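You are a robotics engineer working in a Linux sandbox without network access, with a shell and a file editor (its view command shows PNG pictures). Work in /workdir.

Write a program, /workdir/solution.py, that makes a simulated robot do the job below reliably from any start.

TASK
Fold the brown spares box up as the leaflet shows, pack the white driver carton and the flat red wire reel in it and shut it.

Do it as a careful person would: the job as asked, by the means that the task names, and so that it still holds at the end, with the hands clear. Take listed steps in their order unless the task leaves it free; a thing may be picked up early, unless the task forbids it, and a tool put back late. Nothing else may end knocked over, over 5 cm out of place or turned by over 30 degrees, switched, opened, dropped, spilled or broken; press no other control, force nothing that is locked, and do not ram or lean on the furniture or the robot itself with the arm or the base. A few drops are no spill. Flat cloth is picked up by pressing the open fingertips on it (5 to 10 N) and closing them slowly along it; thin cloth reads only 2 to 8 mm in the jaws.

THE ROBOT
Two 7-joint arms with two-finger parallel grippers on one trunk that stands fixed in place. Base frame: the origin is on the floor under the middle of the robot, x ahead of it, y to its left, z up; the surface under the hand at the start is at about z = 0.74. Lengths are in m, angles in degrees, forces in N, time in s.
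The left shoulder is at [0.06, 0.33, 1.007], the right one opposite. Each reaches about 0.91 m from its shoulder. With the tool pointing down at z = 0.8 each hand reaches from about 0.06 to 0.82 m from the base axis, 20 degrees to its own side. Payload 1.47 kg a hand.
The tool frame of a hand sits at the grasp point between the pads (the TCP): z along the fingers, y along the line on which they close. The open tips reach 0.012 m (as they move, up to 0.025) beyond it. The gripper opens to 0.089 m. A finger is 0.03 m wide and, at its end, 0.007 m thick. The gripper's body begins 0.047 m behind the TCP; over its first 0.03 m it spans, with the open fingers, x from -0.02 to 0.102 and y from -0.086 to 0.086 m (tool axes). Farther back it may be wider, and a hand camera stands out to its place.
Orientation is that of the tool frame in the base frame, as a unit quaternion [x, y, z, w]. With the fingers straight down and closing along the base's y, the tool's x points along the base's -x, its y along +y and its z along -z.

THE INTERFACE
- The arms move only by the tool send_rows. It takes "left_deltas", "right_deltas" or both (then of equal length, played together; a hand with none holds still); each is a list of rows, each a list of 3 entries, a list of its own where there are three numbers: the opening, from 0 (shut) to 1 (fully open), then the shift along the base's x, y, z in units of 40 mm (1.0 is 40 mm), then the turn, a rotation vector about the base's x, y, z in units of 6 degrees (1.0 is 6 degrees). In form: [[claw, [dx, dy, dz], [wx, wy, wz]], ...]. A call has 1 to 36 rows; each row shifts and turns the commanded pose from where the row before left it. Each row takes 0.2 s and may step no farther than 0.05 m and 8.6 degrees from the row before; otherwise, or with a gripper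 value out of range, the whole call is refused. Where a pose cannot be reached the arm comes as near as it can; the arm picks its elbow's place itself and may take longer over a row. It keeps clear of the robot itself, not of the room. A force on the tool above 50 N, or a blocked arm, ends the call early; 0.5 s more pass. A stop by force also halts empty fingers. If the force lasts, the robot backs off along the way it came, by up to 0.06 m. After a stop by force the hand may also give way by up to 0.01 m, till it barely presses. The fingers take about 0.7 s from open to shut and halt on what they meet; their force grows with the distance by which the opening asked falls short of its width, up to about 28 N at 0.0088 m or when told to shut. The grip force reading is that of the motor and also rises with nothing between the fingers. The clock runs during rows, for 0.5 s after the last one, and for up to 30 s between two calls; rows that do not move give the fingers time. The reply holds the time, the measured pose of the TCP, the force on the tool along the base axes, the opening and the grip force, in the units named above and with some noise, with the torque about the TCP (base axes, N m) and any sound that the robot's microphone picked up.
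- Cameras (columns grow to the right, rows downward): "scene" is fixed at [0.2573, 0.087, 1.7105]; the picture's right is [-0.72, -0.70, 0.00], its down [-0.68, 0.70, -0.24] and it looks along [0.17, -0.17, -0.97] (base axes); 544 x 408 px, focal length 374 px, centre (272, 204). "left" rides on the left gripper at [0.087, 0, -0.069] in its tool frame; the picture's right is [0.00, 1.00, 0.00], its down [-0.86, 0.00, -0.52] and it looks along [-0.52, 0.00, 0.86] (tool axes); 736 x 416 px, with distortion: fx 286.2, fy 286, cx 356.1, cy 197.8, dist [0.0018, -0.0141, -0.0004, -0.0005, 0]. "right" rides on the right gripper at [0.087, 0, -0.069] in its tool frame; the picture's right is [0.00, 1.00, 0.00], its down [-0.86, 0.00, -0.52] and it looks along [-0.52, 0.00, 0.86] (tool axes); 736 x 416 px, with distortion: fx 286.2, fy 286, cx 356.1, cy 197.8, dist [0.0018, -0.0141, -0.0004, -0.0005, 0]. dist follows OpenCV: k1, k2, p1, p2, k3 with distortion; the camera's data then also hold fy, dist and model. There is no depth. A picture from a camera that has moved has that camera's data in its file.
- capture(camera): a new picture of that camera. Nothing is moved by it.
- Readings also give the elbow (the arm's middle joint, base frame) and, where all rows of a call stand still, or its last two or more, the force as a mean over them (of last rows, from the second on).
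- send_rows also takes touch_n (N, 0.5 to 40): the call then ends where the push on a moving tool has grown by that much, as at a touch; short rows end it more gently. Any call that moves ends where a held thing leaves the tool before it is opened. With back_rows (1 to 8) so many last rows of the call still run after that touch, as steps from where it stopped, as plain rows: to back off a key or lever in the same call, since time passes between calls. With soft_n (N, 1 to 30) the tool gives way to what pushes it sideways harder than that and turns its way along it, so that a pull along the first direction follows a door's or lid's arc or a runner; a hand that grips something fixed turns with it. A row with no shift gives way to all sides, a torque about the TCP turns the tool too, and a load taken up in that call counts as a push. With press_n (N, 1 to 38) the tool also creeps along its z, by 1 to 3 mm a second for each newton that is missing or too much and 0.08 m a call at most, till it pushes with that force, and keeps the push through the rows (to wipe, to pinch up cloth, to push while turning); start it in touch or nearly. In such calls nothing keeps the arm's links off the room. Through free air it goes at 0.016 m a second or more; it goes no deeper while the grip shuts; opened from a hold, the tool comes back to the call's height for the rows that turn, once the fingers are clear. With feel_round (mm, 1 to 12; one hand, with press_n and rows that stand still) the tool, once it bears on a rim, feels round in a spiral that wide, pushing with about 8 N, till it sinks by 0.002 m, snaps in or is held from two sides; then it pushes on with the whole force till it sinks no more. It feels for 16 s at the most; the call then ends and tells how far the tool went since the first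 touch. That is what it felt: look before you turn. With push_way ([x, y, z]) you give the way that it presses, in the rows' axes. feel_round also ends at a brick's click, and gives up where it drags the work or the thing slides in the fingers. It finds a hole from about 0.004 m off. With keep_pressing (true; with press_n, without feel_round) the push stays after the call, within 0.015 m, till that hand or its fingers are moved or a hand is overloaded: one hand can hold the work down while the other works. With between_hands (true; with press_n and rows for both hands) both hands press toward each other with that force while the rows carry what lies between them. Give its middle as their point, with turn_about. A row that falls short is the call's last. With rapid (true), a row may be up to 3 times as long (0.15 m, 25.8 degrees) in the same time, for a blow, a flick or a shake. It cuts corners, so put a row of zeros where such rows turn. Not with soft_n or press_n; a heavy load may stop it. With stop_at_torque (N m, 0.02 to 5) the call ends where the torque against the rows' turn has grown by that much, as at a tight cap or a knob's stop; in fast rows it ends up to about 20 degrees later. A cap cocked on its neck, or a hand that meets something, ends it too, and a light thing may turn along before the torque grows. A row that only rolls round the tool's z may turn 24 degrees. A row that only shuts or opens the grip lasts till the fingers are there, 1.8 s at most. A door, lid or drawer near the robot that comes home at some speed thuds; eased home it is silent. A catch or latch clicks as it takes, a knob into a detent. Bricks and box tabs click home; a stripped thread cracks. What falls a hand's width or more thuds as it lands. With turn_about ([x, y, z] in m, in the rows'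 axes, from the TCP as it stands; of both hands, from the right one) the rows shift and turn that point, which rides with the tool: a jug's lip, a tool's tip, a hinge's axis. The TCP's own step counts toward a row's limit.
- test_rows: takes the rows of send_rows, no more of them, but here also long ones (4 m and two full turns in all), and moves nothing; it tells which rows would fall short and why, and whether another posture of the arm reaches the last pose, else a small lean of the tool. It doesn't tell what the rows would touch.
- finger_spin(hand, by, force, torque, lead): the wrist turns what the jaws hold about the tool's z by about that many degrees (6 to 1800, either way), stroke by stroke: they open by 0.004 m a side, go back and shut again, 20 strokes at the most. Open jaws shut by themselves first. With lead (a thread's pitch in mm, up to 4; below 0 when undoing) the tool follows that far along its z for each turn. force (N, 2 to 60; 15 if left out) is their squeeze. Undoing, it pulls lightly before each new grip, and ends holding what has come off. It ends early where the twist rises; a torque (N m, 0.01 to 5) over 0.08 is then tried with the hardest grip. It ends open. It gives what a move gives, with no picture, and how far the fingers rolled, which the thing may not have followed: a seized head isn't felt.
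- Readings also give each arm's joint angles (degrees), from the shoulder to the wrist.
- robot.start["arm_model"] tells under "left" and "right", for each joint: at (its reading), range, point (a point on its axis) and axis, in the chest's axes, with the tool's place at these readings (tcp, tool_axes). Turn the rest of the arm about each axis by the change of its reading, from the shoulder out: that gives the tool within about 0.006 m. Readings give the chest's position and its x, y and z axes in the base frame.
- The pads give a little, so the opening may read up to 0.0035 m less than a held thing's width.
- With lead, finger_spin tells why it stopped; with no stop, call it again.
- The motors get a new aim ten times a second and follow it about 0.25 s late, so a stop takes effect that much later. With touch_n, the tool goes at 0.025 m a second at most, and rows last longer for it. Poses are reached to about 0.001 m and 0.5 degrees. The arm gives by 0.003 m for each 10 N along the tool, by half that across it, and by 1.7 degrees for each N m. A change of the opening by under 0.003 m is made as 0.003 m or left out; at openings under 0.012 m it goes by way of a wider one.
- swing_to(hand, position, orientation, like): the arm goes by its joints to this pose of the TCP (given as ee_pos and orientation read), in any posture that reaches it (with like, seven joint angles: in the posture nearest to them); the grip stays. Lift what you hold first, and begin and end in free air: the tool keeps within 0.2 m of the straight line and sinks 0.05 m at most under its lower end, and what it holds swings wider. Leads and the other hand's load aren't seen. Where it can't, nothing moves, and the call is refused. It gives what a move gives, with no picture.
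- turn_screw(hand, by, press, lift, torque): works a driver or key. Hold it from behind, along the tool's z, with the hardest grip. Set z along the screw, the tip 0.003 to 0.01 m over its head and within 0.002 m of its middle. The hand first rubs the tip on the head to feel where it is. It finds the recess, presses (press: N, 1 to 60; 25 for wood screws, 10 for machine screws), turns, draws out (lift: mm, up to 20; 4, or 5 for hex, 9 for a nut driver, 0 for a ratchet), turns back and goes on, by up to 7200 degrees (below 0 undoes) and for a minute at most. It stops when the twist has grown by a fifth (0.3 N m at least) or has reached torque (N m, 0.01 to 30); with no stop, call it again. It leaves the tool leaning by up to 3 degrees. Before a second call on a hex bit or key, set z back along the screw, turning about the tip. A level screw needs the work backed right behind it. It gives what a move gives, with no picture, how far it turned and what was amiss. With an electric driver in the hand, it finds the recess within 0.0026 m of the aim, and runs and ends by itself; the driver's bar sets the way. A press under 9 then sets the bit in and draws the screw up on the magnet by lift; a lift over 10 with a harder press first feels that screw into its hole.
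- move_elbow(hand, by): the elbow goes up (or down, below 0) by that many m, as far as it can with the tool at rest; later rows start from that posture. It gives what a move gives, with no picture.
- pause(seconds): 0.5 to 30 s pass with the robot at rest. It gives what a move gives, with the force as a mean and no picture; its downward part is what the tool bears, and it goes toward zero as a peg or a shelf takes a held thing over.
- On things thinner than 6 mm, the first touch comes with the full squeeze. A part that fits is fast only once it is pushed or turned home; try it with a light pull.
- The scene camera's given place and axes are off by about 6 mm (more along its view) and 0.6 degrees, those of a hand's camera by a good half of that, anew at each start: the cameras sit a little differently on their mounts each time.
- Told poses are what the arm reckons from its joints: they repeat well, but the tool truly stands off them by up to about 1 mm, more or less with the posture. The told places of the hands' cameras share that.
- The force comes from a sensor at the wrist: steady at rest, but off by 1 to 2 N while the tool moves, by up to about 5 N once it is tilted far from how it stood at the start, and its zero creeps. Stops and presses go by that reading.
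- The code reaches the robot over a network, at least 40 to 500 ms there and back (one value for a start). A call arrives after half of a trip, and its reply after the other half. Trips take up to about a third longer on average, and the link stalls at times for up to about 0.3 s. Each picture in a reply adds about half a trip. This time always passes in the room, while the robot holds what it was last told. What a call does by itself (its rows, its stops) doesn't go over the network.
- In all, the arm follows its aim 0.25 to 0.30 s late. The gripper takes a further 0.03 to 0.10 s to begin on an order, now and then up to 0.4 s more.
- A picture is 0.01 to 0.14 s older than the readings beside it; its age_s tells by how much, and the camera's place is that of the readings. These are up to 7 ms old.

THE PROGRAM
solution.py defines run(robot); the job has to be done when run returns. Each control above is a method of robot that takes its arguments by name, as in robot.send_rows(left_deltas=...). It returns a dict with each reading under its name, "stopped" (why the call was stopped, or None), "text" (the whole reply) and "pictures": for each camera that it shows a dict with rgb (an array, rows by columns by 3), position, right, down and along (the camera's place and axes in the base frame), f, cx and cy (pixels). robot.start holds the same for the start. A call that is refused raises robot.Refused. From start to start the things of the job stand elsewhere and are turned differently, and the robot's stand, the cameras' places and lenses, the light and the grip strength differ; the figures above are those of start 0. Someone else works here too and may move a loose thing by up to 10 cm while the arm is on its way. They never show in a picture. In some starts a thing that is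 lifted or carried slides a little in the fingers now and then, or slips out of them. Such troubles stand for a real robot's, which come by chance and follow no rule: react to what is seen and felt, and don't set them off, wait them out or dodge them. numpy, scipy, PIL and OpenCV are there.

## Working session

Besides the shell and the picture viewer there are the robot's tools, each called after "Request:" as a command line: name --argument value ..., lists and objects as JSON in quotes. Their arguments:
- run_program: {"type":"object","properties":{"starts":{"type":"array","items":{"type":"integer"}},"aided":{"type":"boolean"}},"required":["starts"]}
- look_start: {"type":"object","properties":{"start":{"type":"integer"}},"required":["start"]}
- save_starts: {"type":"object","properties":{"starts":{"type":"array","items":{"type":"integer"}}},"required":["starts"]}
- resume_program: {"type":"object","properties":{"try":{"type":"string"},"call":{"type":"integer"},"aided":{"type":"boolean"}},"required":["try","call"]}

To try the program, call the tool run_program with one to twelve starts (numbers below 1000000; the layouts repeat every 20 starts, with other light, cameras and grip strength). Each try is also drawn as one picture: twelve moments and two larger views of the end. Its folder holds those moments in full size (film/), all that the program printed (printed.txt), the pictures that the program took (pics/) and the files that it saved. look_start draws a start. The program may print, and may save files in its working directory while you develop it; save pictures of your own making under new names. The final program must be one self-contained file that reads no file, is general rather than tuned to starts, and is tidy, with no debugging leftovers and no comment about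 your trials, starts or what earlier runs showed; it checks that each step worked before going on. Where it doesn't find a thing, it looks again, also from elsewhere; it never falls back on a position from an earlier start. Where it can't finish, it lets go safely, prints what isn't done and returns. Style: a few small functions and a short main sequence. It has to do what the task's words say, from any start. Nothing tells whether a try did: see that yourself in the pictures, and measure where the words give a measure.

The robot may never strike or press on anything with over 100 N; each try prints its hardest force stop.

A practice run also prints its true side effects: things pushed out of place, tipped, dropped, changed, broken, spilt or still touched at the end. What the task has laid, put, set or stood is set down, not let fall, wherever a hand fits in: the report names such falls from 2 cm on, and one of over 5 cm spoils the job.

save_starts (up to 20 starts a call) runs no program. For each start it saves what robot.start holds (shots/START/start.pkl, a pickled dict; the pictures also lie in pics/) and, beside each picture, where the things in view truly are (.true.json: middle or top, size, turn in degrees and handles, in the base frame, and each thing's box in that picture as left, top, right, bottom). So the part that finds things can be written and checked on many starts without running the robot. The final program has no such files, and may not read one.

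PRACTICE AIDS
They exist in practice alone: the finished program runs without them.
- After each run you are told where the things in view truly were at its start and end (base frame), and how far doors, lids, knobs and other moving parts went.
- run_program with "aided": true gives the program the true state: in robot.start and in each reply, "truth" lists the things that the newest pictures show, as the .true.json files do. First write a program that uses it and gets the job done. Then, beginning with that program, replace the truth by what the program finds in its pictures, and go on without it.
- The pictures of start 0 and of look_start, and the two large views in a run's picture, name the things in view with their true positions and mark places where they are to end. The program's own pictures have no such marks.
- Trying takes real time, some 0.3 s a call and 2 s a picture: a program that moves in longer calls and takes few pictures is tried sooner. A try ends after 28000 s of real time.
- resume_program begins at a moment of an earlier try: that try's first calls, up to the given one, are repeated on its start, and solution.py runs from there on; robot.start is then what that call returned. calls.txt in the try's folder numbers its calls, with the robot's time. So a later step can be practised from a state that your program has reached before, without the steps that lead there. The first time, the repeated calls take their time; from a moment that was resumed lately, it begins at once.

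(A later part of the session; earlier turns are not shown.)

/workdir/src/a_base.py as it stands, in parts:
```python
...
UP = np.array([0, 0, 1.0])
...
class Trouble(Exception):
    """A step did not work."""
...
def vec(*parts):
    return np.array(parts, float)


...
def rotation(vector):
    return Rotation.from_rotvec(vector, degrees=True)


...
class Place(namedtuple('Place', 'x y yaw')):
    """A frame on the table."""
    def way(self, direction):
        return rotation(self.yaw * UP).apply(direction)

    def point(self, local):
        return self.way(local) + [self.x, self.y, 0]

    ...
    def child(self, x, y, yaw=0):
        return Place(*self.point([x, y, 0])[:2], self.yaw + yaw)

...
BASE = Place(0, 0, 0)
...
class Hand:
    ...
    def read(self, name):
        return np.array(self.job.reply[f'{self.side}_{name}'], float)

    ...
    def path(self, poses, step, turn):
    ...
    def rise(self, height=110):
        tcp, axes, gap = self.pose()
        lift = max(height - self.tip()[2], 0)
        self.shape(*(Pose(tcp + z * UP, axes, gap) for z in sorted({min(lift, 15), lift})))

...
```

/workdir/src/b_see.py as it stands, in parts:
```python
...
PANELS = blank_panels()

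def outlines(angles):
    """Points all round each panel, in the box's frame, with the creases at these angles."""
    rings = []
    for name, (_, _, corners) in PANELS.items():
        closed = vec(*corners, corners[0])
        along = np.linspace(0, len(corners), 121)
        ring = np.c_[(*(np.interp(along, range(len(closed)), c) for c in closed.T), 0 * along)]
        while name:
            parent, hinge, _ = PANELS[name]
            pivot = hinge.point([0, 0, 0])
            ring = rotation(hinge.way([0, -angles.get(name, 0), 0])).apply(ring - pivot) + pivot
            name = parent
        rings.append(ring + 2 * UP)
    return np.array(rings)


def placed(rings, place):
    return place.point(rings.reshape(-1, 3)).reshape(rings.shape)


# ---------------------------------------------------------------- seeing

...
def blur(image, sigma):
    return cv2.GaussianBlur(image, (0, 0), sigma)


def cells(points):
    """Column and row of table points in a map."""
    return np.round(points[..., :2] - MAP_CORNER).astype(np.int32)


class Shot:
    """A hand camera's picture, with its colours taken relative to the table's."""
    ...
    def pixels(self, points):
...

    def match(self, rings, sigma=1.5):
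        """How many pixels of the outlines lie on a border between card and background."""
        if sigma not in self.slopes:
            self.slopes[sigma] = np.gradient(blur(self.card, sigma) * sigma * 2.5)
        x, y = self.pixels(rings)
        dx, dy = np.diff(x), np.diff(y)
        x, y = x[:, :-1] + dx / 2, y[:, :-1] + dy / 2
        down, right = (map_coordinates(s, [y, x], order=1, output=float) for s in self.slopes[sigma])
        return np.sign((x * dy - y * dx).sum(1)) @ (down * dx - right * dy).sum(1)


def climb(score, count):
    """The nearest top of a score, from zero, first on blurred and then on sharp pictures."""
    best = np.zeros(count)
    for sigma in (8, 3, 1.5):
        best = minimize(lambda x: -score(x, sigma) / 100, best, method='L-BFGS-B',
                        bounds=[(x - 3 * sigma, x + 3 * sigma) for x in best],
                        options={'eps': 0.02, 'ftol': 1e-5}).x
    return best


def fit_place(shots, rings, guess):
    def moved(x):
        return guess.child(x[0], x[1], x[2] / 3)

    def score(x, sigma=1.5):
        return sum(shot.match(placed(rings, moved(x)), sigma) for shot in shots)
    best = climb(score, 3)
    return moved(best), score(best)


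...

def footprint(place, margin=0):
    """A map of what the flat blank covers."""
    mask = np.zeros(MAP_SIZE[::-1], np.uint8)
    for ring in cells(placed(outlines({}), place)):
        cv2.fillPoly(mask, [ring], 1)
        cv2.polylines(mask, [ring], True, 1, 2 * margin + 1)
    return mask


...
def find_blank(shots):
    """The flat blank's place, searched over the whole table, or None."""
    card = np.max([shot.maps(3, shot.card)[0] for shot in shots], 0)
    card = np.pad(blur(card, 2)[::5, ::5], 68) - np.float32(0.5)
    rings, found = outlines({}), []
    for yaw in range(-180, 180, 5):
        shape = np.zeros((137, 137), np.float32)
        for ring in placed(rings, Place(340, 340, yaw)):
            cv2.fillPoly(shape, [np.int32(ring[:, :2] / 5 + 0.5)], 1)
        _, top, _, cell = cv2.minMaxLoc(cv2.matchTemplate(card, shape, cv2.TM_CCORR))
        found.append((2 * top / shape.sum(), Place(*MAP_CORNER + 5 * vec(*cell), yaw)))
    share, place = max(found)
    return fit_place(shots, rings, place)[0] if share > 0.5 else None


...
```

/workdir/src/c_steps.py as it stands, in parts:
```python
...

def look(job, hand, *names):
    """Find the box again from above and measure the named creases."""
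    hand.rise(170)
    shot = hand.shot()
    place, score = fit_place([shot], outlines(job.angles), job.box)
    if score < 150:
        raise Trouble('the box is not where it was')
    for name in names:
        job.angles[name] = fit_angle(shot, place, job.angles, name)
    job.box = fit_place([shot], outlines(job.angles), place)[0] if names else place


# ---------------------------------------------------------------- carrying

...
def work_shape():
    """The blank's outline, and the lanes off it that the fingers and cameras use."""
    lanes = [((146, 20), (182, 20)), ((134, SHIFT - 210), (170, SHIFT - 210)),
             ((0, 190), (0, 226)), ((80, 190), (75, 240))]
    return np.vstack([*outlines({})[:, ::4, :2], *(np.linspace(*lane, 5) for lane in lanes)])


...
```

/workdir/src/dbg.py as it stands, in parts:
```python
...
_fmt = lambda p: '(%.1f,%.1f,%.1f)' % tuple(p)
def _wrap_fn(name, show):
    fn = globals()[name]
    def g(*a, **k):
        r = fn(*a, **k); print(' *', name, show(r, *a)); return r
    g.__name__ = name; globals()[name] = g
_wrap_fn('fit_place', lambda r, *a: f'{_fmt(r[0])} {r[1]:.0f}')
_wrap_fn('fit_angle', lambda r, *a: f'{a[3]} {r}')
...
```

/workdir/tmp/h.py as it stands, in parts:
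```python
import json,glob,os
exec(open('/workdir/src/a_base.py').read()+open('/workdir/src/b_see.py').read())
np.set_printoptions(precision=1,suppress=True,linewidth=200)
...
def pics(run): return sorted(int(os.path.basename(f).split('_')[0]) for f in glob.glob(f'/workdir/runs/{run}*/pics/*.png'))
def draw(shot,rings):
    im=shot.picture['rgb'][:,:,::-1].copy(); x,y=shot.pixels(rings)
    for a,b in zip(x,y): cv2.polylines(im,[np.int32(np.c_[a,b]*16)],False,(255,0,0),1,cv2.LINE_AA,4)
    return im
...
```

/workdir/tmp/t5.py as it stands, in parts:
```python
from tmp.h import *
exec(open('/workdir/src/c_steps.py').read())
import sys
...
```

```bash
cd /workdir && ./lg l . 400 | awk '/#STEP 2/{f=1} f' | cut -c1-170
```

```text
#STEP 2 fold_sides 102
103 rise<stand_by r [ 440.1 -179.9 309.9] F[ 0.3 -0.5 0. ] g0.0
104 stand_by<fold_sides r [ 389.7 -330.7 230.4] F[ 0. -0.2 0. ] g0.0
105 hold_down<fold_sides l [ 396.4 -100.5 70.3] F[-0.4 0.1 -0.5] g0.0
106 feel<hold_down l [ 396.4 -101.1 5.2] F[-0.1 0.7 0.2] g0.0 STOP touch
107 hold_down<fold_sides l [ 397. -102.2 4.1] F[-3.7 4.6 14.2] g0.0
108 push<hold_down l [ 399.4 -104.7 3.7] F[-6.4 7.5 34.9] g0.0
109 fold_panel<fold_sides r [-168.1 20.4 119.8] F[-0.3 -0.2 0.1] g0.0
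110 pry<g r [-168.2 19.3 16.2] F[ 0.1 -0.4 0.4] g0.0
111 feel<pry r [-167.3 20.8 0.2] F[-0. -0.3 0.4] g0.0 STOP touch
112 pry<g r [-164.4 20.8 0.3] F[ 0.2 -0. 0.1] g0.0 STOP touch
113 pry<g r [-162.2 20.5 0.3] F[-0. -0.2 0.2] g0.0
114 push<pry r [-154.7 18.3 0.2] F[-13.3 -1.2 7. ] g0.0
115 push<pry r [-134.9 17.3 41.2] F[-10.8 -4.9 6.2] g0.0
116 pry<g r [-166.3 22.9 36. ] F[ 0.2 -0.2 -0.1] g0.0
* pry True
117 bend<fold_panel r [-168.8 19.8 3.6] F[-0.1 -0.2 0.3] g0.0
118 bend<fold_panel r [-74.9 19.8 34.3] F[-1.8 -0.3 3.5] g0.0
119 push<bend r [-70.6 19.8 29.5] F[-2.6 0.2 5.1] g0.0
120 bend<fold_panel
121 bend<fold_panel r [-137.5 19.6 110.8] F[-0.1 0. 0.1] g0.0
122 rise<fold_panel r [-136.6 19.5 110.9] F[-0. -0.2 0.1] g0.0
123 fold_panel<fold_sides r [-112.5 21. 169.6] F[-0. -0.3 0.1] g0.0
124 rise<look r [-112.4 20.9 169.7] F[-0. -0.4 -0.1] g0.0
125 shot<look r [-112.4 20.9 169.7] F[-0.1 -0.3 0. ] g0.0
126 shot<look TRUE ns=81 box(410,-172,4.0) carton(321,317,0.0) e reel(322,432,91.0)
* fit_place (406.9,-169.7,4.0) 410
* fit_angle near side 84.0
* fit_place (406.9,-169.7,4.1) 410
127 rise<stand_by l [-6.4 72.4 5.5] F[ 0.6 -0. 0.2] g0.0
128 rise<stand_by l [ 2.1 64.2 119.3] F[-0.5 0.4 -0.8] g0.0
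129 stand_by<slide_blank l [ 18.7 498.5 230.8] F[ 0.3 -0.1 0.1] g0.0
130 slide_blank<fold_sides r [-60.5 -0.6 169.6] F[-0.2 -0.2 -0.1] g0.0
131 rise<look r [-60.5 -0.5 169.8] F[-0. -0.1 0. ] g0.0
132 shot<look r [-60.5 -0.5 169.8] F[-0.1 -0.1 0.2] g0.0
133 shot<look TRUE ns=81 box(404,-165,4.0) carton(321,317,0.0) e reel(322,432,91.0)
* fit_place (401.9,-164.8,4.7) 523
134 straddle<slide_blank r [-95.8 0. 61.9] F[ 0.2 -0.1 0.1] g50.0
135 feel<lower r [-94.1 -0.1 17.4] F[ 0.2 -0. 0. ] g50.0
136 pinch<slide_blank r [-90.9 -0.2 15.4] F[0.1 0.4 2.2] g2.9
137 slide_blank<fold_sides r [-106. 186.5 15.3] F[ 0.8 -1. 2.9] g2.9
138 grip<slide_blank r [-106.4 186.3 15. ] F[ 0.1 -0.1 0.1] g40.1
139 rise<slide_blank r [-92.1 -1. 30.8] F[0. 0. 0.1] g40.1
140 rise<slide_blank r [-92.7 -0.1 109.3] F[ 0.1 0.3 -0.2] g40.1
141 slide_blank<fold_sides r [ 0.3 -79.3 170. ] F[0. 0.3 0.2] g0.0
142 rise<look r [ 0.2 -79.1 169.8] F[0. 0. 0.] g0.0
143 shot<look r [ 0.2 -79.1 169.8] F[ 0.1 -0.1 0. ] g0.0
144 shot<look TRUE ns=81 box(372,12,0.0) carton(321,317,0.0) e reel(322,432,91.0)
* fit_place (370.9,12.3,0.3) 564
145 fold_sides<g r [ 79.6 -130.6 169.8] F[0.1 0.2 0.1] g0.0
146 hold_down<fold_sides l [ 0.1 62.9 70.1] F[-0.1 0.5 -0.5] g0.0
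147 feel<hold_down l [ 0.4 62.6 5.5] F[ 0. 0. -0.4] g0.0 STOP touch
148 hold_down<fold_sides l [ 0.7 62.3 4.4] F[-6.6 4.6 19.8] g0.0
149 push<hold_down l [ 1. 62.1 3.6] F[-10.6 6.7 35.6] g0.0
150 fold_panel<fold_sides r [169. 19. 119.5] F[-0. -0.4 0.1] g0.0
151 pry<g r [166.9 21.3 16.9] F[-0. -0.1 0.4] g0.0
152 feel<pry r [167.9 20.1 0.3] F[-0.3 0. 0.1] g0.0 STOP touch
153 pry<g r [164.8 19.8 1. ] F[1.8 0.1 0.5] g0.0 STOP touch
154 pry<g r [164.8 19.9 0.6] F[3.9 0.6 0.2] g0.0
155 push<pry r [164. 18.1 4.4] F[14.2 0.4 -0.5] g0.0
156 push<pry r [139.5 18.4 47.3] F[ 7.4 -2.9 5.5] g0.0
157 pry<g r [164.4 21.3 29.5] F[-0.4 -0.2 0.1] g0.0
* pry True
158 bend<fold_panel r [168.5 19.7 4.3] F[-0. -0.1 0.2] g0.0
159 bend<fold_panel r [77.7 20.5 34.8] F[ 4.9 -0.9 1.8] g0.0
160 push<bend r [74.4 20.4 31.2] F[ 6.3 -2. 5.2] g0.0
161 bend<fold_panel
162 bend<fold_panel r [133. 19.8 108.9] F[ 0.1 -0.1 0. ] g0.0
163 rise<fold_panel r [132.7 20.1 109.3] F[0. 0.2 0. ] g0.0
164 fold_panel<fold_sides r [111.5 20. 170.5] F[0. 0. 0.5] g0.0
165 rise<look r [111.8 20. 170.2] F[ 0.1 -0.1 0.1] g0.0
166 shot<look r [111.8 20. 170.3] F[0. 0. 0.2] g0.0
167 shot<look TRUE fbe=-6 ffe=-6 fs=85 ns=81 box(374,9,-1.0) carton(321,317,0.0) e reel(322,432,91.0)
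* fit_place (374.6,11.0,-1.0) 455
* fit_angle far side 84.0
* fit_place (374.6,11.0,-1.0) 455
#STEP 3 fold_ears 167
168 fold_ear<fold_ears r [ 131.5 -110.8 69.9] F[0.3 0. 0.2] g0.0
169 feel<lower r [ 131.3 -111.1 15.1] F[-0.2 -0. 0. ] g0.0
170 fold_ear<fold_ears r [ 64.4 -41.9 13.6] F[-0.7 -0.7 -0.1] g0.0
171 fold_ear<fold_ears r [ 66.3 -104.5 104.6] F[ 0. -0.2 0. ] g0.0
172 rise<look r [ 65.8 -104.4 119.2] F[ 0. -0.1 -0.2] g0.0
173 rise<look r [ 66.2 -104.6 169.3] F[-0.2 0.1 -0.1] g0.0
174 shot<look r [ 66.6 -104.1 169.8] F[-0.1 -0.1 0. ] g0.0
175 shot<look TRUE fbe=86 ffe=-6 fs=76 ns=81 box(374,9,-1.0) carton(321,317,0.0) e reel(322,432,91.0)
* fit_place (381.5,10.2,-2.2) 543
* fit_angle far back ear 103.5
* fit_place (381.5,10.2,-2.2) 547
176 turn_round<fold_ears r [ -0.5 -141. 130.6] F[-0. 0.1 0.1] g0.0
177 fold_ear<fold_ears r [-130.4 -111.2 69.7] F[ 0.3 -0.2 0.2] g0.0
178 feel<lower r [-132.1 -110.8 15.3] F[ 0.1 -0.2 0.3] g0.0
179 fold_ear<fold_ears r [-64.7 -42.5 13.9] F[ 0.9 -0.2 0.5] g0.0
180 fold_ear<fold_ears r [ -65.8 -104.3 104.2] F[ 0.1 0.1 -0.1] g0.0
181 rise<look r [ -65.5 -104. 118.9] F[ 0.1 -0.1 0.1] g0.0
182 rise<look r [ -65.9 -105. 170. ] F[ 0.1 -0.4 0.2] g0.0
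183 shot<look r [ -66. -104. 170.] F[ 0.1 -0.1 0. ] g0.0
184 shot<look TRUE fbe=86 ffe=-6 fs=76 nbe=83 ns=74 box(376,9,-1.0) carton(321,317,0.0) e reel(322,432,91.0)
* fit_place (370.4,11.0,0.1) 468
* fit_angle near back ear 103.5
* fit_place (370.4,11.0,0.1) 473
185 fold_ears<g r [ 0.5 -150.1 170.2] F[ 0.2 -0.1 -0.2] g0.0
186 rise<fold_ears l [-0.1 67.8 13.3] F[-0.4 0.2 -0.5] g0.0
187 rise<fold_ears l [ 5.2 61.7 110. ] F[-0.1 0.3 -0.8] g0.0
188 fold_ears<g l [ -0. 170.3 140.5] F[-0. -0.2 0.3] g0.0
189 hold_down<fold_ears r [ -0.8 -20.4 69.6] F[ 0.1 -0.1 0.3] g0.0
190 feel<hold_down r [ -0.9 -20.5 5.5] F[ 0.4 -0.4 1. ] g0.0 STOP touch
191 hold_down<fold_ears r [ -0.7 -20.4 3.7] F[-3.9 -3.6 18.1] g0.0
192 push<hold_down r [ -0.3 -20.1 3.5] F[-7.3 -6.7 28.6] g0.0
193 fold_ear<fold_ears l [132. 111.2 70.1] F[ 0.2 -0. 0.4] g0.0
194 feel<lower l [132.1 111.1 13.3] F[0.2 0.1 0.4] g0.0
195 fold_ear<fold_ears l [65.1 42.1 13.7] F[-0.3 0.1 0.4] g0.0
196 fold_ear<fold_ears l [ 65.6 103.9 103.9] F[ 0.2 -0.1 -0.3] g0.0
197 rise<look l [ 65.6 103.9 119.5] F[ 0.1 -0.5 0. ] g0.0
198 rise<look l [ 65.9 104.6 170.3] F[ 0.2 -0.1 0.1] g0.0
199 shot<look l [ 65.9 104.5 170.1] F[0.2 0.1 0.4] g0.0
200 shot<look TRUE fbe=86 ffe=80 fs=80 nbe=83 ns=74 box(377,12,-1.0) carton(321,317,0.0) e reel(322,432,91.0)
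* fit_place (367.4,14.5,-0.9) 326
* fit_angle far front ear 18.0
* fit_place (367.3,14.5,-0.9) 344
201 fold_ear<fold_ears l [131.4 110.1 70.4] F[0.4 0. 0.7] g0.0
202 feel<lower l [130.8 110.8 13.2] F[ 0.2 -0.2 0.6] g0.0
203 fold_ear<fold_ears l [65.6 41.8 13.8] F[-0.1 0.6 0.5] g0.0
204 fold_ear<fold_ears l [ 66.6 104. 103.4] F[0. 0. 0.4] g0.0
205 rise<look l [ 66. 105. 117.7] F[0.1 0. 0.2] g0.0
206 rise<look l [ 66.8 103.3 170.4] F[ 0.3 0. -0.1] g0.0
207 shot<look l [ 67.2 103.1 170.4] F[0.3 0.1 0.3] g0.0
208 shot<look TRUE fbe=86 ffe=83 fs=76 nbe=83 ns=74 box(378,12,-1.0) carton(321,317,0.0) e reel(322,432,91.0)
* fit_place (368.6,14.5,-0.0) 312
* fit_angle far front ear 19.5
* fit_place (367.9,14.5,-0.7) 341
209 fold_ear<fold_ears l [131.6 111.3 70.3] F[0.4 0. 0.4] g0.0
210 feel<lower l [131.3 111.4 13.6] F[0.5 0. 0.4] g0.0
211 fold_ear<fold_ears l [65.1 42. 13.4] F[-0.4 0.1 0.5] g0.0
212 fold_ear<fold_ears l [ 66.2 103.5 104.1] F[-0.1 -0.1 0.3] g0.0
213 rise<look l [ 65.3 103.9 119.1] F[0.1 0.5 0.3] g0.0
214 rise<look l [ 66.5 103.6 170.4] F[ 0.2 0.1 -0.1] g0.0
215 shot<look l [ 66.6 103.5 170.4] F[0.2 0.2 0.1] g0.0
216 shot<look TRUE fbe=86 ffe=84 fs=75 nbe=83 ns=74 box(378,13,-1.0) carton(321,317,0.0) e reel(322,432,91.0)
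* fit_place (368.3,15.2,-0.8) 331
* fit_angle far front ear 19.5
* fit_place (368.4,15.2,-0.7) 347
Stopped: the far front ear does not stay in. Not done: fold the ears in, fold the front wall, fold the back wall, fold the wings, lift the lid, pack the carton and the re
217 grip<let_go r [ 4.6 -22. 3.3] F[-4. -4.4 29.5] g0.0
218 rise<let_go r [ 0.7 -27.9 12.7] F[-0.1 0.1 0.1] g0.0
219 rise<let_go r [ 4.6 -22.2 200.8] F[0.6 0.1 0.4] g0.0
220 grip<let_go l [ 66.3 102.7 170.1] F[0.2 0. 0.3] g0.0
221 rise<let_go l [ 66.4 102.4 186.5] F[ 0.4 -0.1 0.3] g0.0
222 rise<let_go l [ 65.9 103.1 198.9] F[0.1 0. 0. ] g0.0
```

View /workdir/runs/039_start5/film.png

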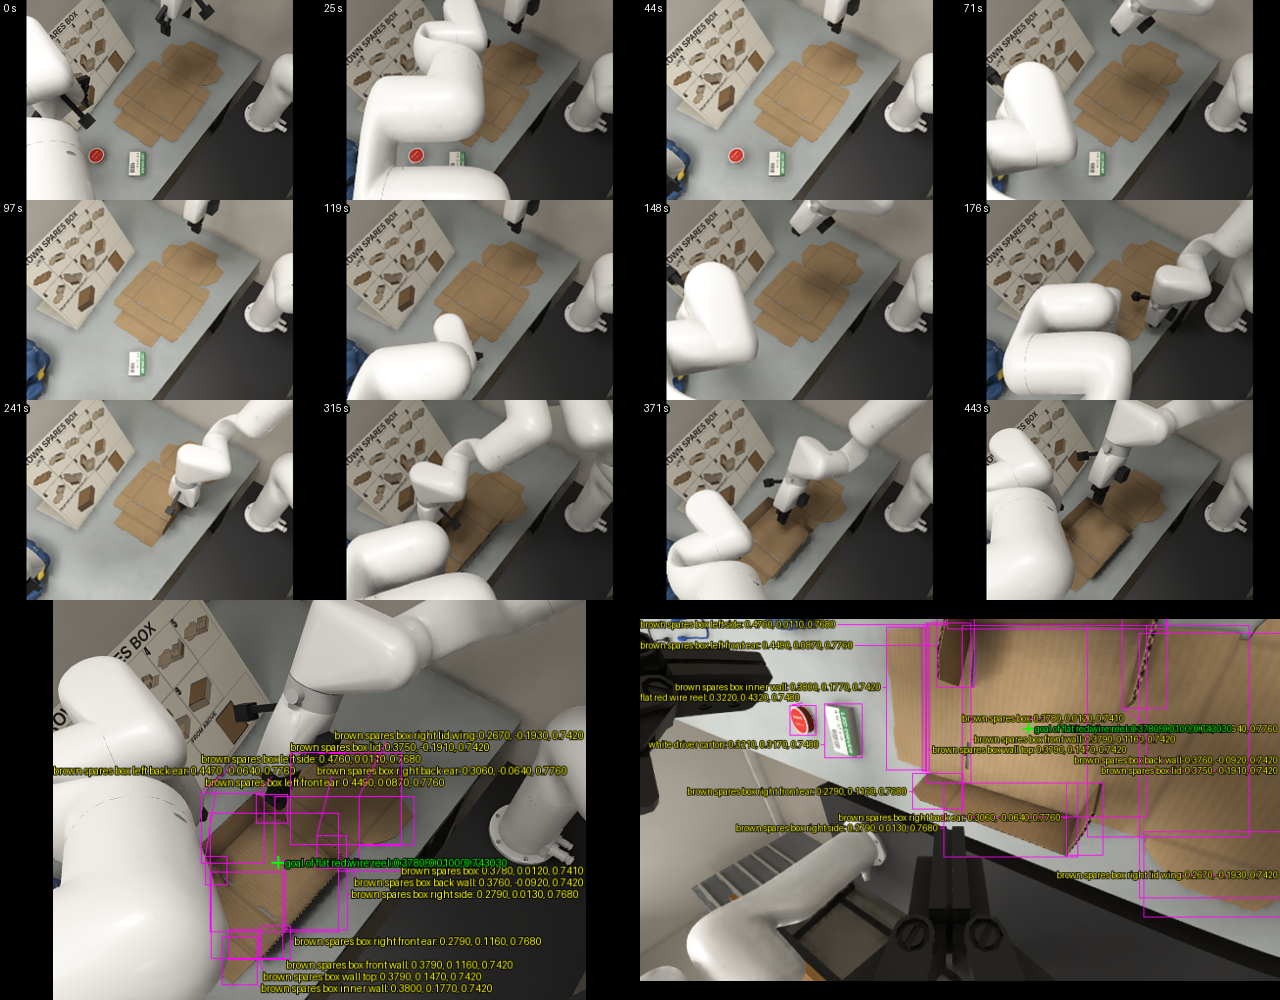

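```bash
cd /workdir && cat > tmp/t6.py <<'E'
import sys; sys.path.insert(0,'/workdir')
from tmp.h import *
run=sys.argv[1]
L=[l for l in open(glob.glob(f'runs/{run}*')[0]+'/printed.txt') if l.startswith('#STEP 1')][0]; st=json.loads(L.split(' ',4)[4])
ns=pics(run); print(ns)
def S(n):
    p=pic(run,n); side=0 if glob.glob(f'/workdir/runs/{run}*/pics/{n:03d}_left.png') else 1
    return Shot(p,np.array(st['mounts'][side]))
cases=[(ns[-5],Place(374,9,-1),{'near side':81,'far side':76,'far back ear':86}),
(ns[-4],Place(376,9,-1),{'near side':74,'far side':76,'far back ear':86,'near back ear':83}),
(ns[-3],Place(377,12,-1),{'near side':74,'far side':80,'far back ear':86,'near back ear':83,'far front ear':80})]
ims=[]
for n,p,a in cases:
    s=S(n); ims.append(np.hstack([draw(s,placed(outlines(a),p)),cv2.cvtColor(np.uint8(s.card*255),cv2.COLOR_GRAY2BGR)]))
cv2.imwrite('tmp/m.png',np.vstack(ims))
E
python3 tmp/t6.py 039
```

```text
[0, 0, 0, 10, 12, 19, 23, 26, 30, 36, 40, 43, 47, 59, 61, 69, 87, 92, 110, 122, 124, 153, 161, 173, 200, 209, 219, 237, 246, 254]
```

View /workdir/tmp/m.png

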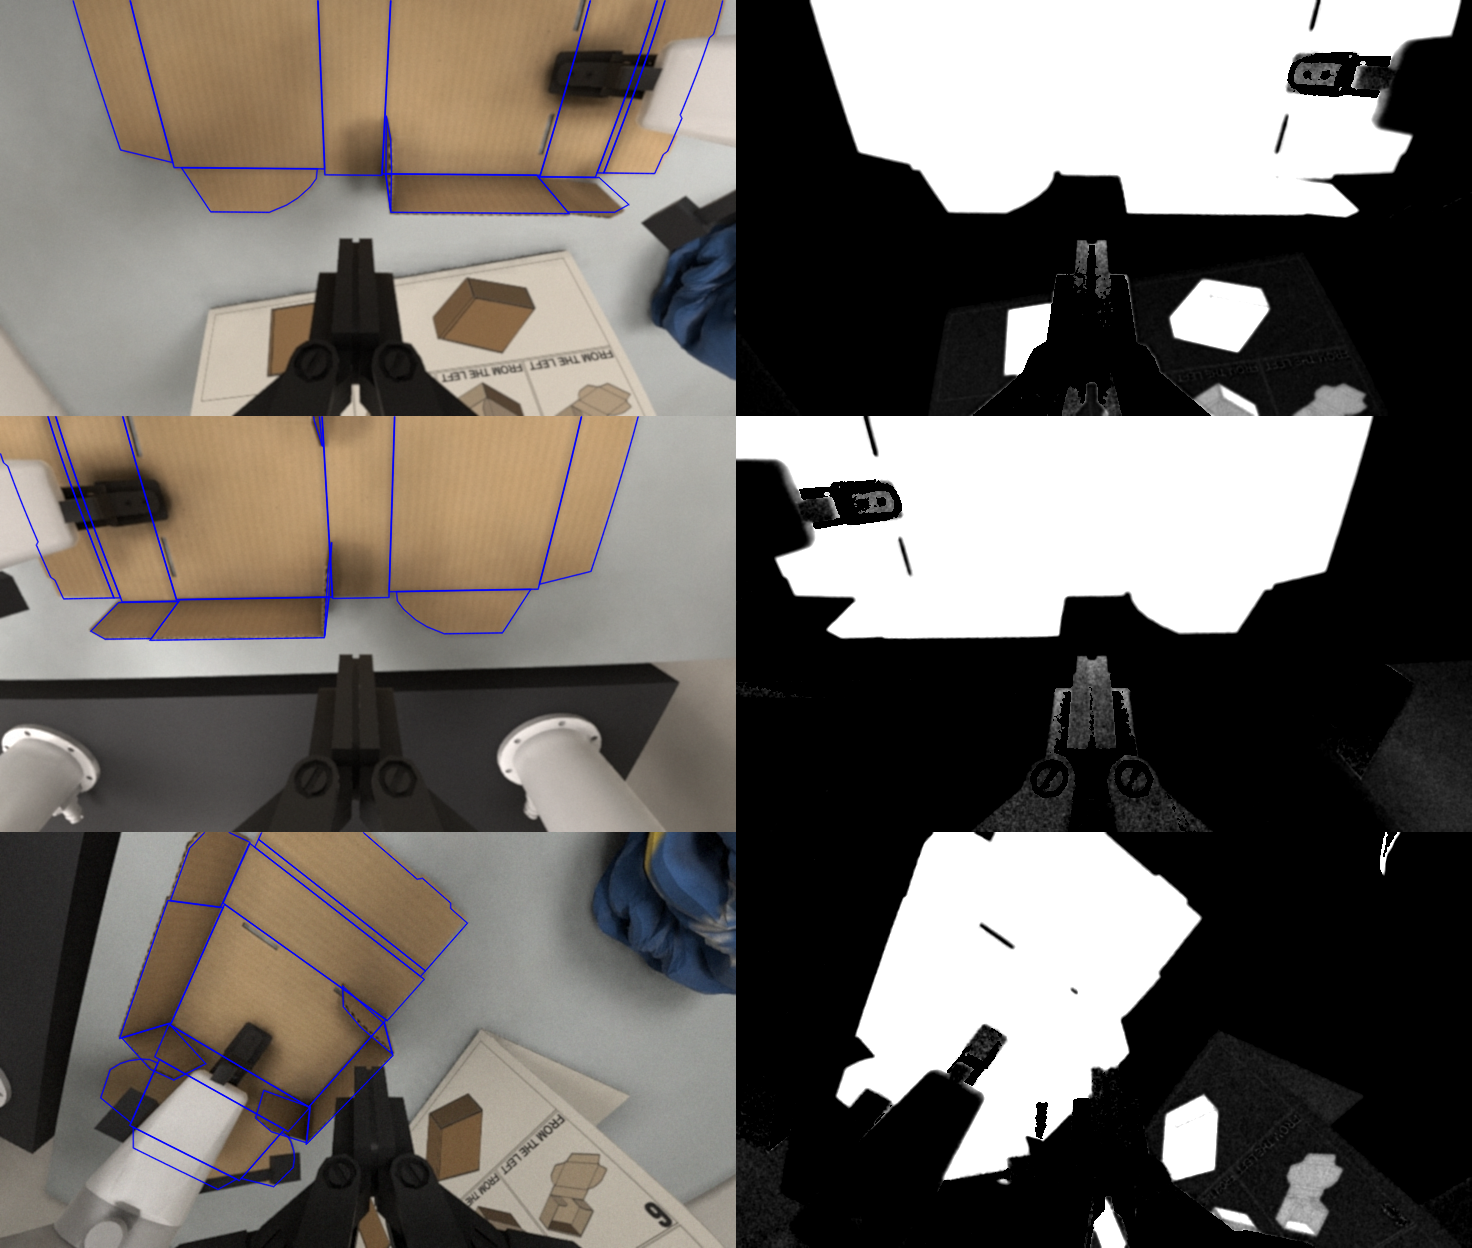

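```bash
cd /workdir && python3 - <<'E'
import re
s=open('src/b_see.py').read()
old=s[s.index('    def match(self, rings'):s.index('def climb(')]
new='''    def segments(self, rings):
        """The outlines in the picture: their pieces' middles and outward normals."""
        x, y = self.pixels(rings)
        dx, dy = np.diff(x), np.diff(y)
        x, y = x[:, :-1] + dx / 2, y[:, :-1] + dy / 2
        sense = np.sign((x * dy - y * dx).sum(1, keepdims=True))
        return np.array([y, x]), sense * np.array([-dx, dy])

    def rim(self, rings):
        """Which pieces of the outlines have no other panel just outside them."""
        covered = np.zeros(self.card.shape, np.uint8)
        for ring in np.stack(self.pixels(rings), -1):
            cv2.fillPoly(covered, [np.int32(16 * ring)], 1, shift=4)
        middles, normals = self.segments(rings)
        outside = middles + 2.5 * normals / (np.hypot(*normals) + 1e-9)
        return map_coordinates(covered, outside, order=0) == 0

    def match(self, rings, rim, sigma=1.5):
        """How many pixels of the rim lie on a border between card and background."""
        if sigma not in self.slopes:
            self.slopes[sigma] = np.gradient(blur(self.card, sigma) * sigma * -2.5)
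        middles, normals = (part[:, rim] for part in self.segments(rings))
        return sum(map_coordinates(slope, middles, order=1, output=float) @ normal
                   for slope, normal in zip(self.slopes[sigma], normals))


'''
s=s.replace(old,new)
old=s[s.index('def fit_place('):s.index('def footprint(')]
new='''def fit_box(shots, guess, angles):
    """The box's place and its sides' lean, found from a guess, and how well they match."""
    sides = [name for name in ('near side', 'far side') if angles.get(name)]
    rims = [shot.rim(outlines(guess, angles)) for shot in shots]

    def moved(x):
        leans = {name: angles[name] + lean for name, lean in zip(sides, x[3:])}
        return guess.child(x[0], x[1], x[2] / 3), {**angles, **leans}

    def score(x, sigma=1.5):
        rings = outlines(*moved(x))
        return sum(shot.match(rings, rim, sigma) for shot, rim in zip(shots, rims)) - 0.05 * x[3:] @ x[3:]
    best = climb(score, 3 + len(sides))
    return *moved(best), score(best)


def fit_angle(shot, place, angles, name):
    """A crease's angle; where the picture does not tell, the expected one."""
    def score(angle):
        rings = outlines(place, {**angles, name: angle})
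        return shot.match(rings, shot.rim(rings)) - 0.15 * abs(angle - angles[name])
    return max(np.arange(-6, 125, 1.5), key=score)


def fit_mount(shots, place):
    """Correct a camera's seat on the hand so that its views of the flat blank agree."""
    mount, rims = shots[0].mount, [shot.rim(outlines(place, {})) for shot in shots]

    def score(x, sigma):
        mount[:] = x[3:] * [1, 1, 2, 0.1, 0.1, 0.1]
        rings = outlines(place.child(x[0], x[1], x[2] / 3), {})
        return sum(shot.match(rings, rim, sigma) for shot, rim in zip(shots, rims)) - 0.3 * x[3:] @ x[3:]
    best = climb(score, 9)
    score(best, 1.5)
    return place.child(best[0], best[1], best[2] / 3)


'''
s=s.replace(old,new)
old=s[s.index('def outlines('):s.index('# ---------------------------------------------------------------- seeing')]
new='''def outlines(place, angles):
    """Points all round each panel of a box at this place, with its creases at these angles."""
    rings = []
    for name, (_, _, corners) in PANELS.items():
        closed = vec(*corners, corners[0])
        along = np.linspace(0, len(corners), 121)
        ring = np.c_[(*(np.interp(along, range(len(closed)), c) for c in closed.T), 0 * along)]
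        while name:
            parent, hinge, _ = PANELS[name]
            if name in angles:
                pivot = hinge.point([0, 0, 0])
                ring = rotation(hinge.way([0, -angles[name], 0])).apply(ring - pivot) + pivot
            name = parent
        rings.append(ring + 2 * UP)
    return place.point(np.vstack(rings)).reshape(len(rings), -1, 3)


'''
s=s.replace(old,new)
s=s.replace("cells(placed(outlines({}), place))","cells(outlines(place, {}))")
s=s.replace("    rings, found = outlines({}), []\n","    found = []\n").replace("placed(rings, Place(340, 340, yaw))","outlines(Place(340, 340, yaw), {})").replace("fit_place(shots, rings, place)[0]","fit_box(shots, place, {})[0]")
open('src/b_see.py','w').write(s)
s=open('src/c_steps.py').read()
old=s[s.index('def look('):s.index('# ---------------------------------------------------------------- carrying')]
new='''def look(job, hand, name=None):
    """Find the box again from above; returns the angle of the named crease."""
    hand.rise(170)
    shot = hand.shot()
    place, angles, score = fit_box([shot], job.box, job.angles)
    if score < 150:
        raise Trouble('the box is not where it was')
    if name:
        angles[name] = fit_angle(shot, place, angles, name)
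    job.box, job.angles, _ = fit_box([shot], place, angles)
    return job.angles.get(name)


'''
s=s.replace(old,new).replace("outlines({})[:, ::4, :2]","outlines(BASE, {})[:, ::4, :2]")
open('src/c_steps.py','w').write(s)
s=open('src/dbg.py').read()
s=s.replace("_wrap_fn('fit_place', lambda r, *a: f'{_fmt(r[0])} {r[1]:.0f}')","_wrap_fn('fit_box', lambda r, *a: f\"{_fmt(r[0])} {r[2]:.0f} ns={r[1].get('near side',0):.0f} fs={r[1].get('far side',0):.0f}\")")
open('src/dbg.py','w').write(s)
E
grep -n "placed\|fit_place" src/*; cat > tmp/t6.py <<'E'
import sys,time; sys.path.insert(0,'/workdir')
from tmp.h import *
run=sys.argv[1]
L=[l for l in open(glob.glob(f'runs/{run}*')[0]+'/printed.txt') if l.startswith('#STEP 1')][0]; st=json.loads(L.split(' ',4)[4])
ns=pics(run)
def S(n):
    p=pic(run,n); side=0 if glob.glob(f'/workdir/runs/{run}*/pics/{n:03d}_left.png') else 1
    return Shot(p,np.array(st['mounts'][side]))
A={'near side':84,'far side':84}
cases=[(ns[-9],Place(400,-166,3),{'near side':84},'near side'),(ns[-8],Place(410,-172,4),{'near side':84},'near side'),(ns[-7],Place(373,12,0),{'near side':84},'near side'),(ns[-6],Place(371,12,0),A,'far side'),
(ns[-5],Place(374,11,-1),{**A,'far back ear':88},'far back ear'),
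(ns[-4],Place(376,9,-1),{**A,'far back ear':86,'near back ear':88},'near back ear'),
(ns[-3],Place(374,9,-1),{**A,'far back ear':86,'near back ear':83,'far front ear':88},'far front ear'),
(ns[-3],Place(374,9,-1),{**A,'far back ear':86,'near back ear':83,'far front ear':88,'near front ear':88},'near front ear'),
(ns[-5],Place(374,9,-1),{**A,'far back ear':86,'far front ear':88},'far front ear'),
]
for n,p,a,name in cases:
    t=time.time(); s=S(n); q,b,sc=fit_box([s],p,a); b[name]=fit_angle(s,q,b,name); q2,b2,sc2=fit_box([s],q,b)
    print(n,np.array(q),round(sc),np.array(q2),round(sc2),{k:round(float(v)) for k,v in b2.items()},round(time.time()-t,1))
E
python3 tmp/t6.py 039
```

```text
153 [ 410.6 -170.9    3.8] 547 [ 410.7 -170.9    3.7] 548 {'near side': 79} 0.6
161 [ 403.6 -160.9    4.3] 592 [ 403.9 -164.2    4.3] 654 {'near side': 81} 0.9
173 [372.8  12.8  -0.1] 629 [372.8  12.8  -0.1] 628 {'near side': 81} 0.6
200 [374.2  10.9  -0.9] 464 [374.2  10.9  -0.9] 465 {'near side': 84, 'far side': 83} 0.6
209 [375.7   9.4  -1.3] 636 [375.7   9.4  -1.3] 640 {'near side': 84, 'far side': 75, 'far back ear': 88} 0.8
219 [376.8  10.   -1.1] 703 [377.   10.   -1.2] 709 {'near side': 74, 'far side': 84, 'far back ear': 86, 'near back ear': 80} 0.8
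237 [375.3  14.5  -0.9] 633 [375.3  14.5  -0.9] 646 {'near side': 74, 'far side': 79, 'far back ear': 86, 'near back ear': 83, 'far front ear': 88} 0.7
237 [375.3  14.5  -0.9] 567 [375.3  14.5  -0.9] 646 {'near side': 74, 'far side': 79, 'far back ear': 86, 'near back ear': 83, 'far front ear': 88, 'near front ear': 0} 1.3
209 [375.3   9.7  -1. ] 647 [375.2   9.6  -1. ] 748 {'near side': 84, 'far side': 76, 'far back ear': 86, 'far front ear': -6} 0.7
```

```bash
cd /workdir && ./bd 039 3 && sed -n '165,169p' runs/039_start5/calls.txt | cut -c1-150
```

```text
039_start5 call 167
165 321.5 s send_rows
166 322.4 s send_rows
167 322.5 s capture
168 324.9 s send_rows
169 329.4 s send_rows
```

Request:
resume_program --try "039_start5" --call 167 --aided true

```text
start 5: the program ran to its end; ended at 544 s after 102 calls; force stops 0; side effects: spares box front is still touched; spares box inner is still touched; picture: runs/040_start5/film.png
truly, at the start (base frame, m): brown spares box middle [0.4, -0.166, 0.741], turned -177.0 degrees; white driver carton middle [0.301, 0.095, 0.748], turned 130.0 degrees; brown spares box inside top [0.4, -0.168, 0.743], turned -177.0 degrees; flat red wire reel middle [0.426, 0.161, 0.748], turned -89.0 degrees; brown spares box back wall middle [0.406, -0.27, 0.741], turned to -0.0 degrees (shut 90.0, open 0.0); brown spares box inner wall middle [0.391, -0.001, 0.741], turned to -0.0 degrees (shut 90.0, open 0.0); blue workshop t-shirt middle [0.578, 0.358, 0.784], its own corners (two of the hem, then the upper outer ends) [[0.672, 0.366, 0.744], [0.568, 0.339, 0.742], [0.658, 0.487, 0.752], [0.647, 0.298, 0.741]], the middle of its top edge [0.467, 0.39, 0.744], 12% lying open; brown spares box right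 back ear middle [0.287, -0.275, 0.741], turned to 0.0 degrees (shut 90.0, open 0.0); brown spares box left back ear middle [0.525, -0.262, 0.741], turned to 0.0 degrees (shut 90.0, open 0.0); brown spares box right side middle [0.281, -0.172, 0.741], turned to -0.0 degrees (shut 90.0, open 0.0); brown spares box left side middle [0.519, -0.159, 0.741], turned to -0.0 degrees (shut 90.0, open 0.0); brown spares box wall top middle [0.393, -0.031, 0.741], turned to -0.0 degrees (shut 90.0, open 0.0); brown spares box lid middle [0.412, -0.369, 0.741], turned to 0.0 degrees (shut 90.0, open 0.0); brown spares box front wall middle [0.395, -0.062, 0.741], turned to -0.0 degrees (shut 90.0, open 0.0); brown spares box right lid wing middle [0.304, -0.378, 0.741], turned to 0.0 degrees (shut 90.0, open 0.0); brown spares box left lid wing middle [0.52, -0.366, 0.741], turned to 0.0 degrees (shut 90.0, open 0.0)
truly, at the end (base frame, m): brown spares box middle [0.375, -0.122, 0.884], turned -180.0 degrees; brown spares box inside top [0.375, -0.124, 0.885], turned -180.0 degrees; brown spares box wall top middle [0.376, -0.074, 0.968], turned to 41.4 degrees (shut 90.0, open 0.0); brown spares box front wall middle [0.376, -0.061, 0.941], turned to 86.6 degrees (shut 90.0, open 0.0); brown spares box inner wall middle [0.376, -0.086, 0.944], turned to 97.6 degrees (shut 90.0, open 0.0); brown spares box right front ear middle [0.312, -0.066, 0.94], turned to 89.3 degrees (shut 90.0, open 0.0); brown spares box left front ear middle [0.439, -0.066, 0.94], turned to 89.3 degrees (shut 90.0, open 0.0); brown spares box right back ear middle [0.312, -0.203, 0.88], turned to 84.7 degrees (shut 90.0, open 0.0); brown spares box left back ear middle [0.439, -0.203, 0.88], turned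 to 85.2 degrees (shut 90.0, open 0.0); brown spares box back wall middle [0.375, -0.217, 0.841], turned to -1.5 degrees (shut 90.0, open 0.0); brown spares box right side middle [0.283, -0.133, 0.91], turned to 87.6 degrees (shut 90.0, open 0.0); brown spares box left side middle [0.468, -0.133, 0.909], turned to 87.7 degrees (shut 90.0, open 0.0); brown spares box lid middle [0.375, -0.306, 0.799], turned to -0.5 degrees (shut 90.0, open 0.0); brown spares box right lid wing middle [0.267, -0.309, 0.798], turned to 0.5 degrees (shut 90.0, open 0.0); brown spares box left lid wing middle [0.483, -0.309, 0.797], turned to 0.5 degrees (shut 90.0, open 0.0); brown spares box lid flap middle [0.375, -0.391, 0.758], turned to -0.0 degrees (shut 90.0, open 0.0)
truly, parts that move: brown spares box back wall turns from 90 (shut) to 0 (open) degrees: -0 at the start, -3 to 1.5 on the way, -1.5 at the end; brown spares box inner wall turns from 90 (shut) to 0 (open) degrees: -0 at the start, -0.3 to 121.9 on the way, 97.6 at the end; brown spares box right back ear turns from 90 (shut) to 0 (open) degrees: 0 at the start, -3 to 161 on the way, 84.7 at the end; brown spares box left back ear turns from 90 (shut) to 0 (open) degrees: 0 at the start, -17.5 to 162.7 on the way, 85.2 at the end; brown spares box right side turns from 90 (shut) to 0 (open) degrees: -0 at the start, -0 to 136 on the way, 87.6 at the end; brown spares box left side turns from 90 (shut) to 0 (open) degrees: -0 at the start, -0 to 142.5 on the way, 87.7 at the end; brown spares box wall top turns from 90 (shut) to 0 (open) degrees: -0 at the start, -0 to 59.9 on the way, 41.4 at the end; brown spares box lid turns from 90 (shut) to 0 (open) degrees: 0 at the start, -1.4 to 1.7 on the way, -0.5 at the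 end
```

```bash
cd /workdir && ./lg l . 400 | grep -v 'rise<\|shot<look [lr]' | cut -c1-170; ./mont l film/11 film/10 2>/dev/null; ls runs/040*/film
```

```text
== runs/040_start5
#STEP 3 fold_ears 167
168 fold_ear<fold_ears r [ 131.4 -111.3 70. ] F[-0. 0.1 0.2] g0.0
169 feel<lower r [ 130.9 -110.9 14.5] F[-0.1 0.1 -0.1] g0.0
170 fold_ear<fold_ears r [ 64.7 -42.4 13.9] F[-0.7 -0.5 -0.2] g0.0
171 fold_ear<fold_ears r [ 66.2 -104.6 104.9] F[-0.1 -0.3 0. ] g0.0
175 shot<look TRUE fbe=86 ffe=-6 fs=76 ns=81 box(374,9,-1.0) carton(321,317,0.0) e reel(322,432,91.0)
* fit_box (375.3,9.7,-1.0) 662 ns=84 fs=75
* fit_angle far back ear 78.0
* fit_box (375.0,9.7,-1.0) 672 ns=84 fs=75
176 turn_round<fold_ears r [ -0.6 -140.2 129.6] F[ 0.3 -0.4 -0.1] g0.0
177 fold_ear<fold_ears r [-132.2 -111.7 70.5] F[ 0. -0.2 0.3] g0.0
178 feel<lower r [-131.9 -112. 13. ] F[ 0.3 -0.1 0.1] g0.0
179 fold_ear<fold_ears r [-64.1 -42.2 14.5] F[0.9 0.1 0.2] g0.0
180 fold_ear<fold_ears r [ -65.9 -103.8 103.8] F[0.3 0. 0. ] g0.0
184 shot<look TRUE fbe=86 ffe=-6 fs=76 nbe=85 ns=74 box(375,9,-1.0) carton(321,317,0.0) e reel(322,432,91.0)
* fit_box (376.7,9.5,-1.1) 716 ns=73 fs=75
* fit_angle near back ear 78.0
* fit_box (376.7,9.6,-1.1) 723 ns=73 fs=75
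185 fold_ears<g r [ 0.4 -150. 169.9] F[-0.2 -0.3 -0.3] g0.0
188 fold_ears<g l [ 1. 169.5 140.3] F[ 0. -0.4 0.4] g0.0
189 hold_down<fold_ears r [ -0.3 -19.8 70.2] F[ 0.1 -0.1 0.4] g0.0
190 feel<hold_down r [ -0.2 -20.2 5.4] F[ 0.2 -0.5 1.9] g0.0 STOP touch
191 hold_down<fold_ears r [ 0.2 -19.8 3.7] F[-4.9 -5.2 19.2] g0.0
192 push<hold_down r [ 0.9 -19.1 3.6] F[-6.7 -7.3 29.5] g0.0
193 fold_ear<fold_ears l [132.2 110.6 70.9] F[ 0.3 -0.1 0.6] g0.0
194 feel<lower l [131.7 110.8 13.4] F[0.4 0. 0.2] g0.0
195 fold_ear<fold_ears l [65.3 41.8 13.1] F[-0.5 0.3 0.2] g0.0
196 fold_ear<fold_ears l [ 66.6 105.1 104.4] F[0.3 0. 0.2] g0.0
200 shot<look TRUE fbe=86 ffe=86 fs=77 nbe=85 ns=74 box(377,12,-1.0) carton(321,317,0.0) e reel(322,432,91.0)
* fit_box (374.4,14.9,-0.9) 625 ns=74 fs=77
* fit_angle far front ear 88.5
* fit_box (374.4,14.9,-0.9) 628 ns=74 fs=77
201 straighten_side<fold_ears l [108.9 54.9 34.2] F[ 4.7 -0.8 -1.4] g0.0
202 straighten_side<fold_ears l [118.6 55.3 110.1] F[-0.1 0.2 0.4] g0.0
203 fold_ear<fold_ears l [-131.3 110.7 69. ] F[-0. 0.3 0.2] g0.0
204 feel<lower l [-131.1 110.3 14.4] F[-0.1 0.1 0.6] g0.0
205 fold_ear<fold_ears l [-64.2 42.4 14.4] F[0.6 0.2 0.8] g0.0
206 fold_ear<fold_ears l [-66.2 103.7 103.4] F[-0.1 0.2 0.3] g0.0
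210 shot<look TRUE fbe=86 ffe=86 fs=86 nbe=85 nfe=86 ns=76 box(377,13,-1.0) carton(321,317,0.0) e reel(322,432,91.0)
* fit_box (375.1,14.5,-1.1) 735 ns=77 fs=86
* fit_angle near front ear 88.5
* fit_box (375.1,14.5,-1.1) 744 ns=77 fs=86
211 straighten_side<fold_ears l [-106.5 54.6 35.7] F[-0.8 0.3 0. ] g0.0
212 straighten_side<fold_ears l [-119.9 55.2 109.7] F[0.2 0.2 0.3] g0.0
#STEP 4 fold_front_wall 212
213 fold_panel<raise_front_wall l [ 0.4 212.3 120.8] F[-0.1 -0.3 0.2] g0.0
214 pry<g l [ -0.8 212.1 15.2] F[-0. 0.2 0.4] g0.0
215 feel<pry l [ 0.1 210.2 0. ] F[0.4 0. 0.3] g0.0 STOP touch
216 pry<g l [ 0.3 207.7 0.2] F[0.1 0.2 0.4] g0.0 STOP touch
217 pry<g l [ 0.5 205.2 0.5] F[0.1 0.1 0.4] g0.0
218 push<pry l [ 0.4 204.5 0.4] F[ 0.9 11.5 1.9] g0.0
219 push<pry l [ 0.5 191.9 40.4] F[0.1 9.3 3.6] g0.0
220 pry<g l [ -0.3 210.7 32.3] F[-0. 0.1 0.2] g0.0
* pry True
221 bend<fold_panel l [ -0.3 211.8 4.9] F[0.3 0.2 0.4] g0.0
222 bend<fold_panel l [ -0.2 131.9 35.7] F[0.3 3.8 1.8] g0.0
223 bend<fold_panel l [ -0.1 182.4 112.9] F[0.4 0. 0.4] g0.0
225 fold_panel<raise_front_wall l [ 0.7 28.3 169.5] F[0.1 0. 0.5] g0.0
228 shot<look TRUE iw=49 fbe=86 ffe=86 fs=86 nbe=85 nfe=86 ns=81 wt=8 box(378,10,-1.0) carton(321,317,0.0) e reel(322,432,91.0)
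* fit_box (376.6,12.2,-0.9) 684 ns=82 fs=85
* fit_angle inner wall 54.0
* fit_box (376.6,12.2,-0.9) 694 ns=82 fs=85
229 straddle<raise_front_wall l [ 0.2 149.6 76.2] F[0.2 0.2 0.1] g70.5
230 feel<lower l [ -0.4 149.6 31.1] F[0.1 0.1 0.3] g70.5
231 pinch<raise_front_wall l [ 0.5 136.2 25.8] F[-0.9 5.3 4.7] g2.9
232 raise_front_wall<fold_front_wall l [ 0.7 96.2 81.8] F[-4.8 11.1 19.8] g3.2
233 raise_front_wall<fold_front_wall l [ 0.1 117.8 83.3] F[ 0.1 -0.3 0.3] g80.4
236 lock_front_wall<fold_front_wall l [ -0.2 173.5 57.6] F[ 0.2 0.1 -0.3] g48.1
237 lock_front_wall<fold_front_wall l [ 0.5 108.4 58.5] F[1. 1.8 1.3] g48.1
238 lock_front_wall<fold_front_wall l [-0.4 58.1 58.6] F[0.4 1.6 1. ] g48.1
239 lock_front_wall<fold_front_wall l [ 1. 56. 52.9] F[-0.3 1. 1.4] g48.1
240 lock_front_wall<fold_front_wall l [-0.3 54.5 48.5] F[ 0.8 -0.3 2.4] g48.1
241 lock_front_wall<fold_front_wall l [-0.2 53.1 40.4] F[-1.5 -1. 5.5] g48.8
242 lock_front_wall<fold_front_wall l [-0.1 54.2 32.6] F[-1.8 -0.9 7. ] g47.7
243 lock_front_wall<fold_front_wall l [-0.1 57.6 28.4] F[-3.7 -1.8 12.5] g40.5
244 lock_front_wall<fold_front_wall l [ 0.5 61.6 21.5] F[ 0.7 -1.7 2. ] g31.5 STOP the held thing left the tool; the commanded
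245 lock_front_wall<fold_front_wall l [ 0.4 62.8 18.6] F[-0.1 -2. 4.8] g31.9
246 lock_front_wall<fold_front_wall l [ 0.8 64.8 16.5] F[ 1.5 -5.4 1.4] g24.9
247 lock_front_wall<fold_front_wall l [ 0.7 72.6 12.3] F[0.3 4.1 8.9] g9.1
248 lock_front_wall<fold_front_wall l [ 0.7 71.6 12.1] F[2.7 0.3 2.5] g11.2
249 lock_front_wall<fold_front_wall l [ 0.8 69.3 12.6] F[ 1.7 -4.3 8.6] g16.0
250 lock_front_wall<fold_front_wall l [ 0. 71.4 12.5] F[ 2.8 -8.6 4.5] g16.3
251 lock_front_wall<fold_front_wall l [-0.4 75.1 11.4] F[ 1.3 -1.5 4.4] g9.1
252 grip<lock_front_wall l [-1. 74.5 11.6] F[-0.8 -1.4 0.4] g24.3
253 lock_front_wall<fold_front_wall l [-0.1 73. 17.6] F[ 0.2 -2.3 -0.5] g24.9
254 lock_front_wall<fold_front_wall l [-0.3 75. 19.4] F[-0.7 2.7 0.2] g9.1
#STEP 5 fold_back_wall 254
257 fold_back_wall<g r [ 0.1 -250. 150.4] F[-0.1 0.1 0.2] g0.0
258 fold_back_wall<g l [-0.5 73. 20.3] F[0. 0. 0.2] g9.1
259 grip<hold_lid l [-0.1 72.4 20.9] F[ 0.5 -0.5 1.8] g30.4
262 hold_down<hold_lid l [ -0.1 -165.6 69.7] F[ 0.3 0.3 -0.9] g9.1
263 feel<hold_down l [ 1. -165.6 24.3] F[-0.1 0.3 0.6] g9.1 STOP touch
Stopped: the box could not be held down. Not done: fold the back wall, fold the wings, lift the lid, pack the carton and the reel, shut the lid.
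264 grip<let_go r [ -0. -329.3 150.4] F[ 0.1 -0.1 0.4] g0.0
267 grip<let_go l [ 0.4 -165. 25.2] F[ 0.7 -0.8 1.8] g29.6
00_0s.png
01_25s.png
02_51s.png
03_76s.png
04_102s.png
05_133s.png
06_157s.png
07_214s.png
08_271s.png
09_352s.png
10_439s.png
11_544s.png
```

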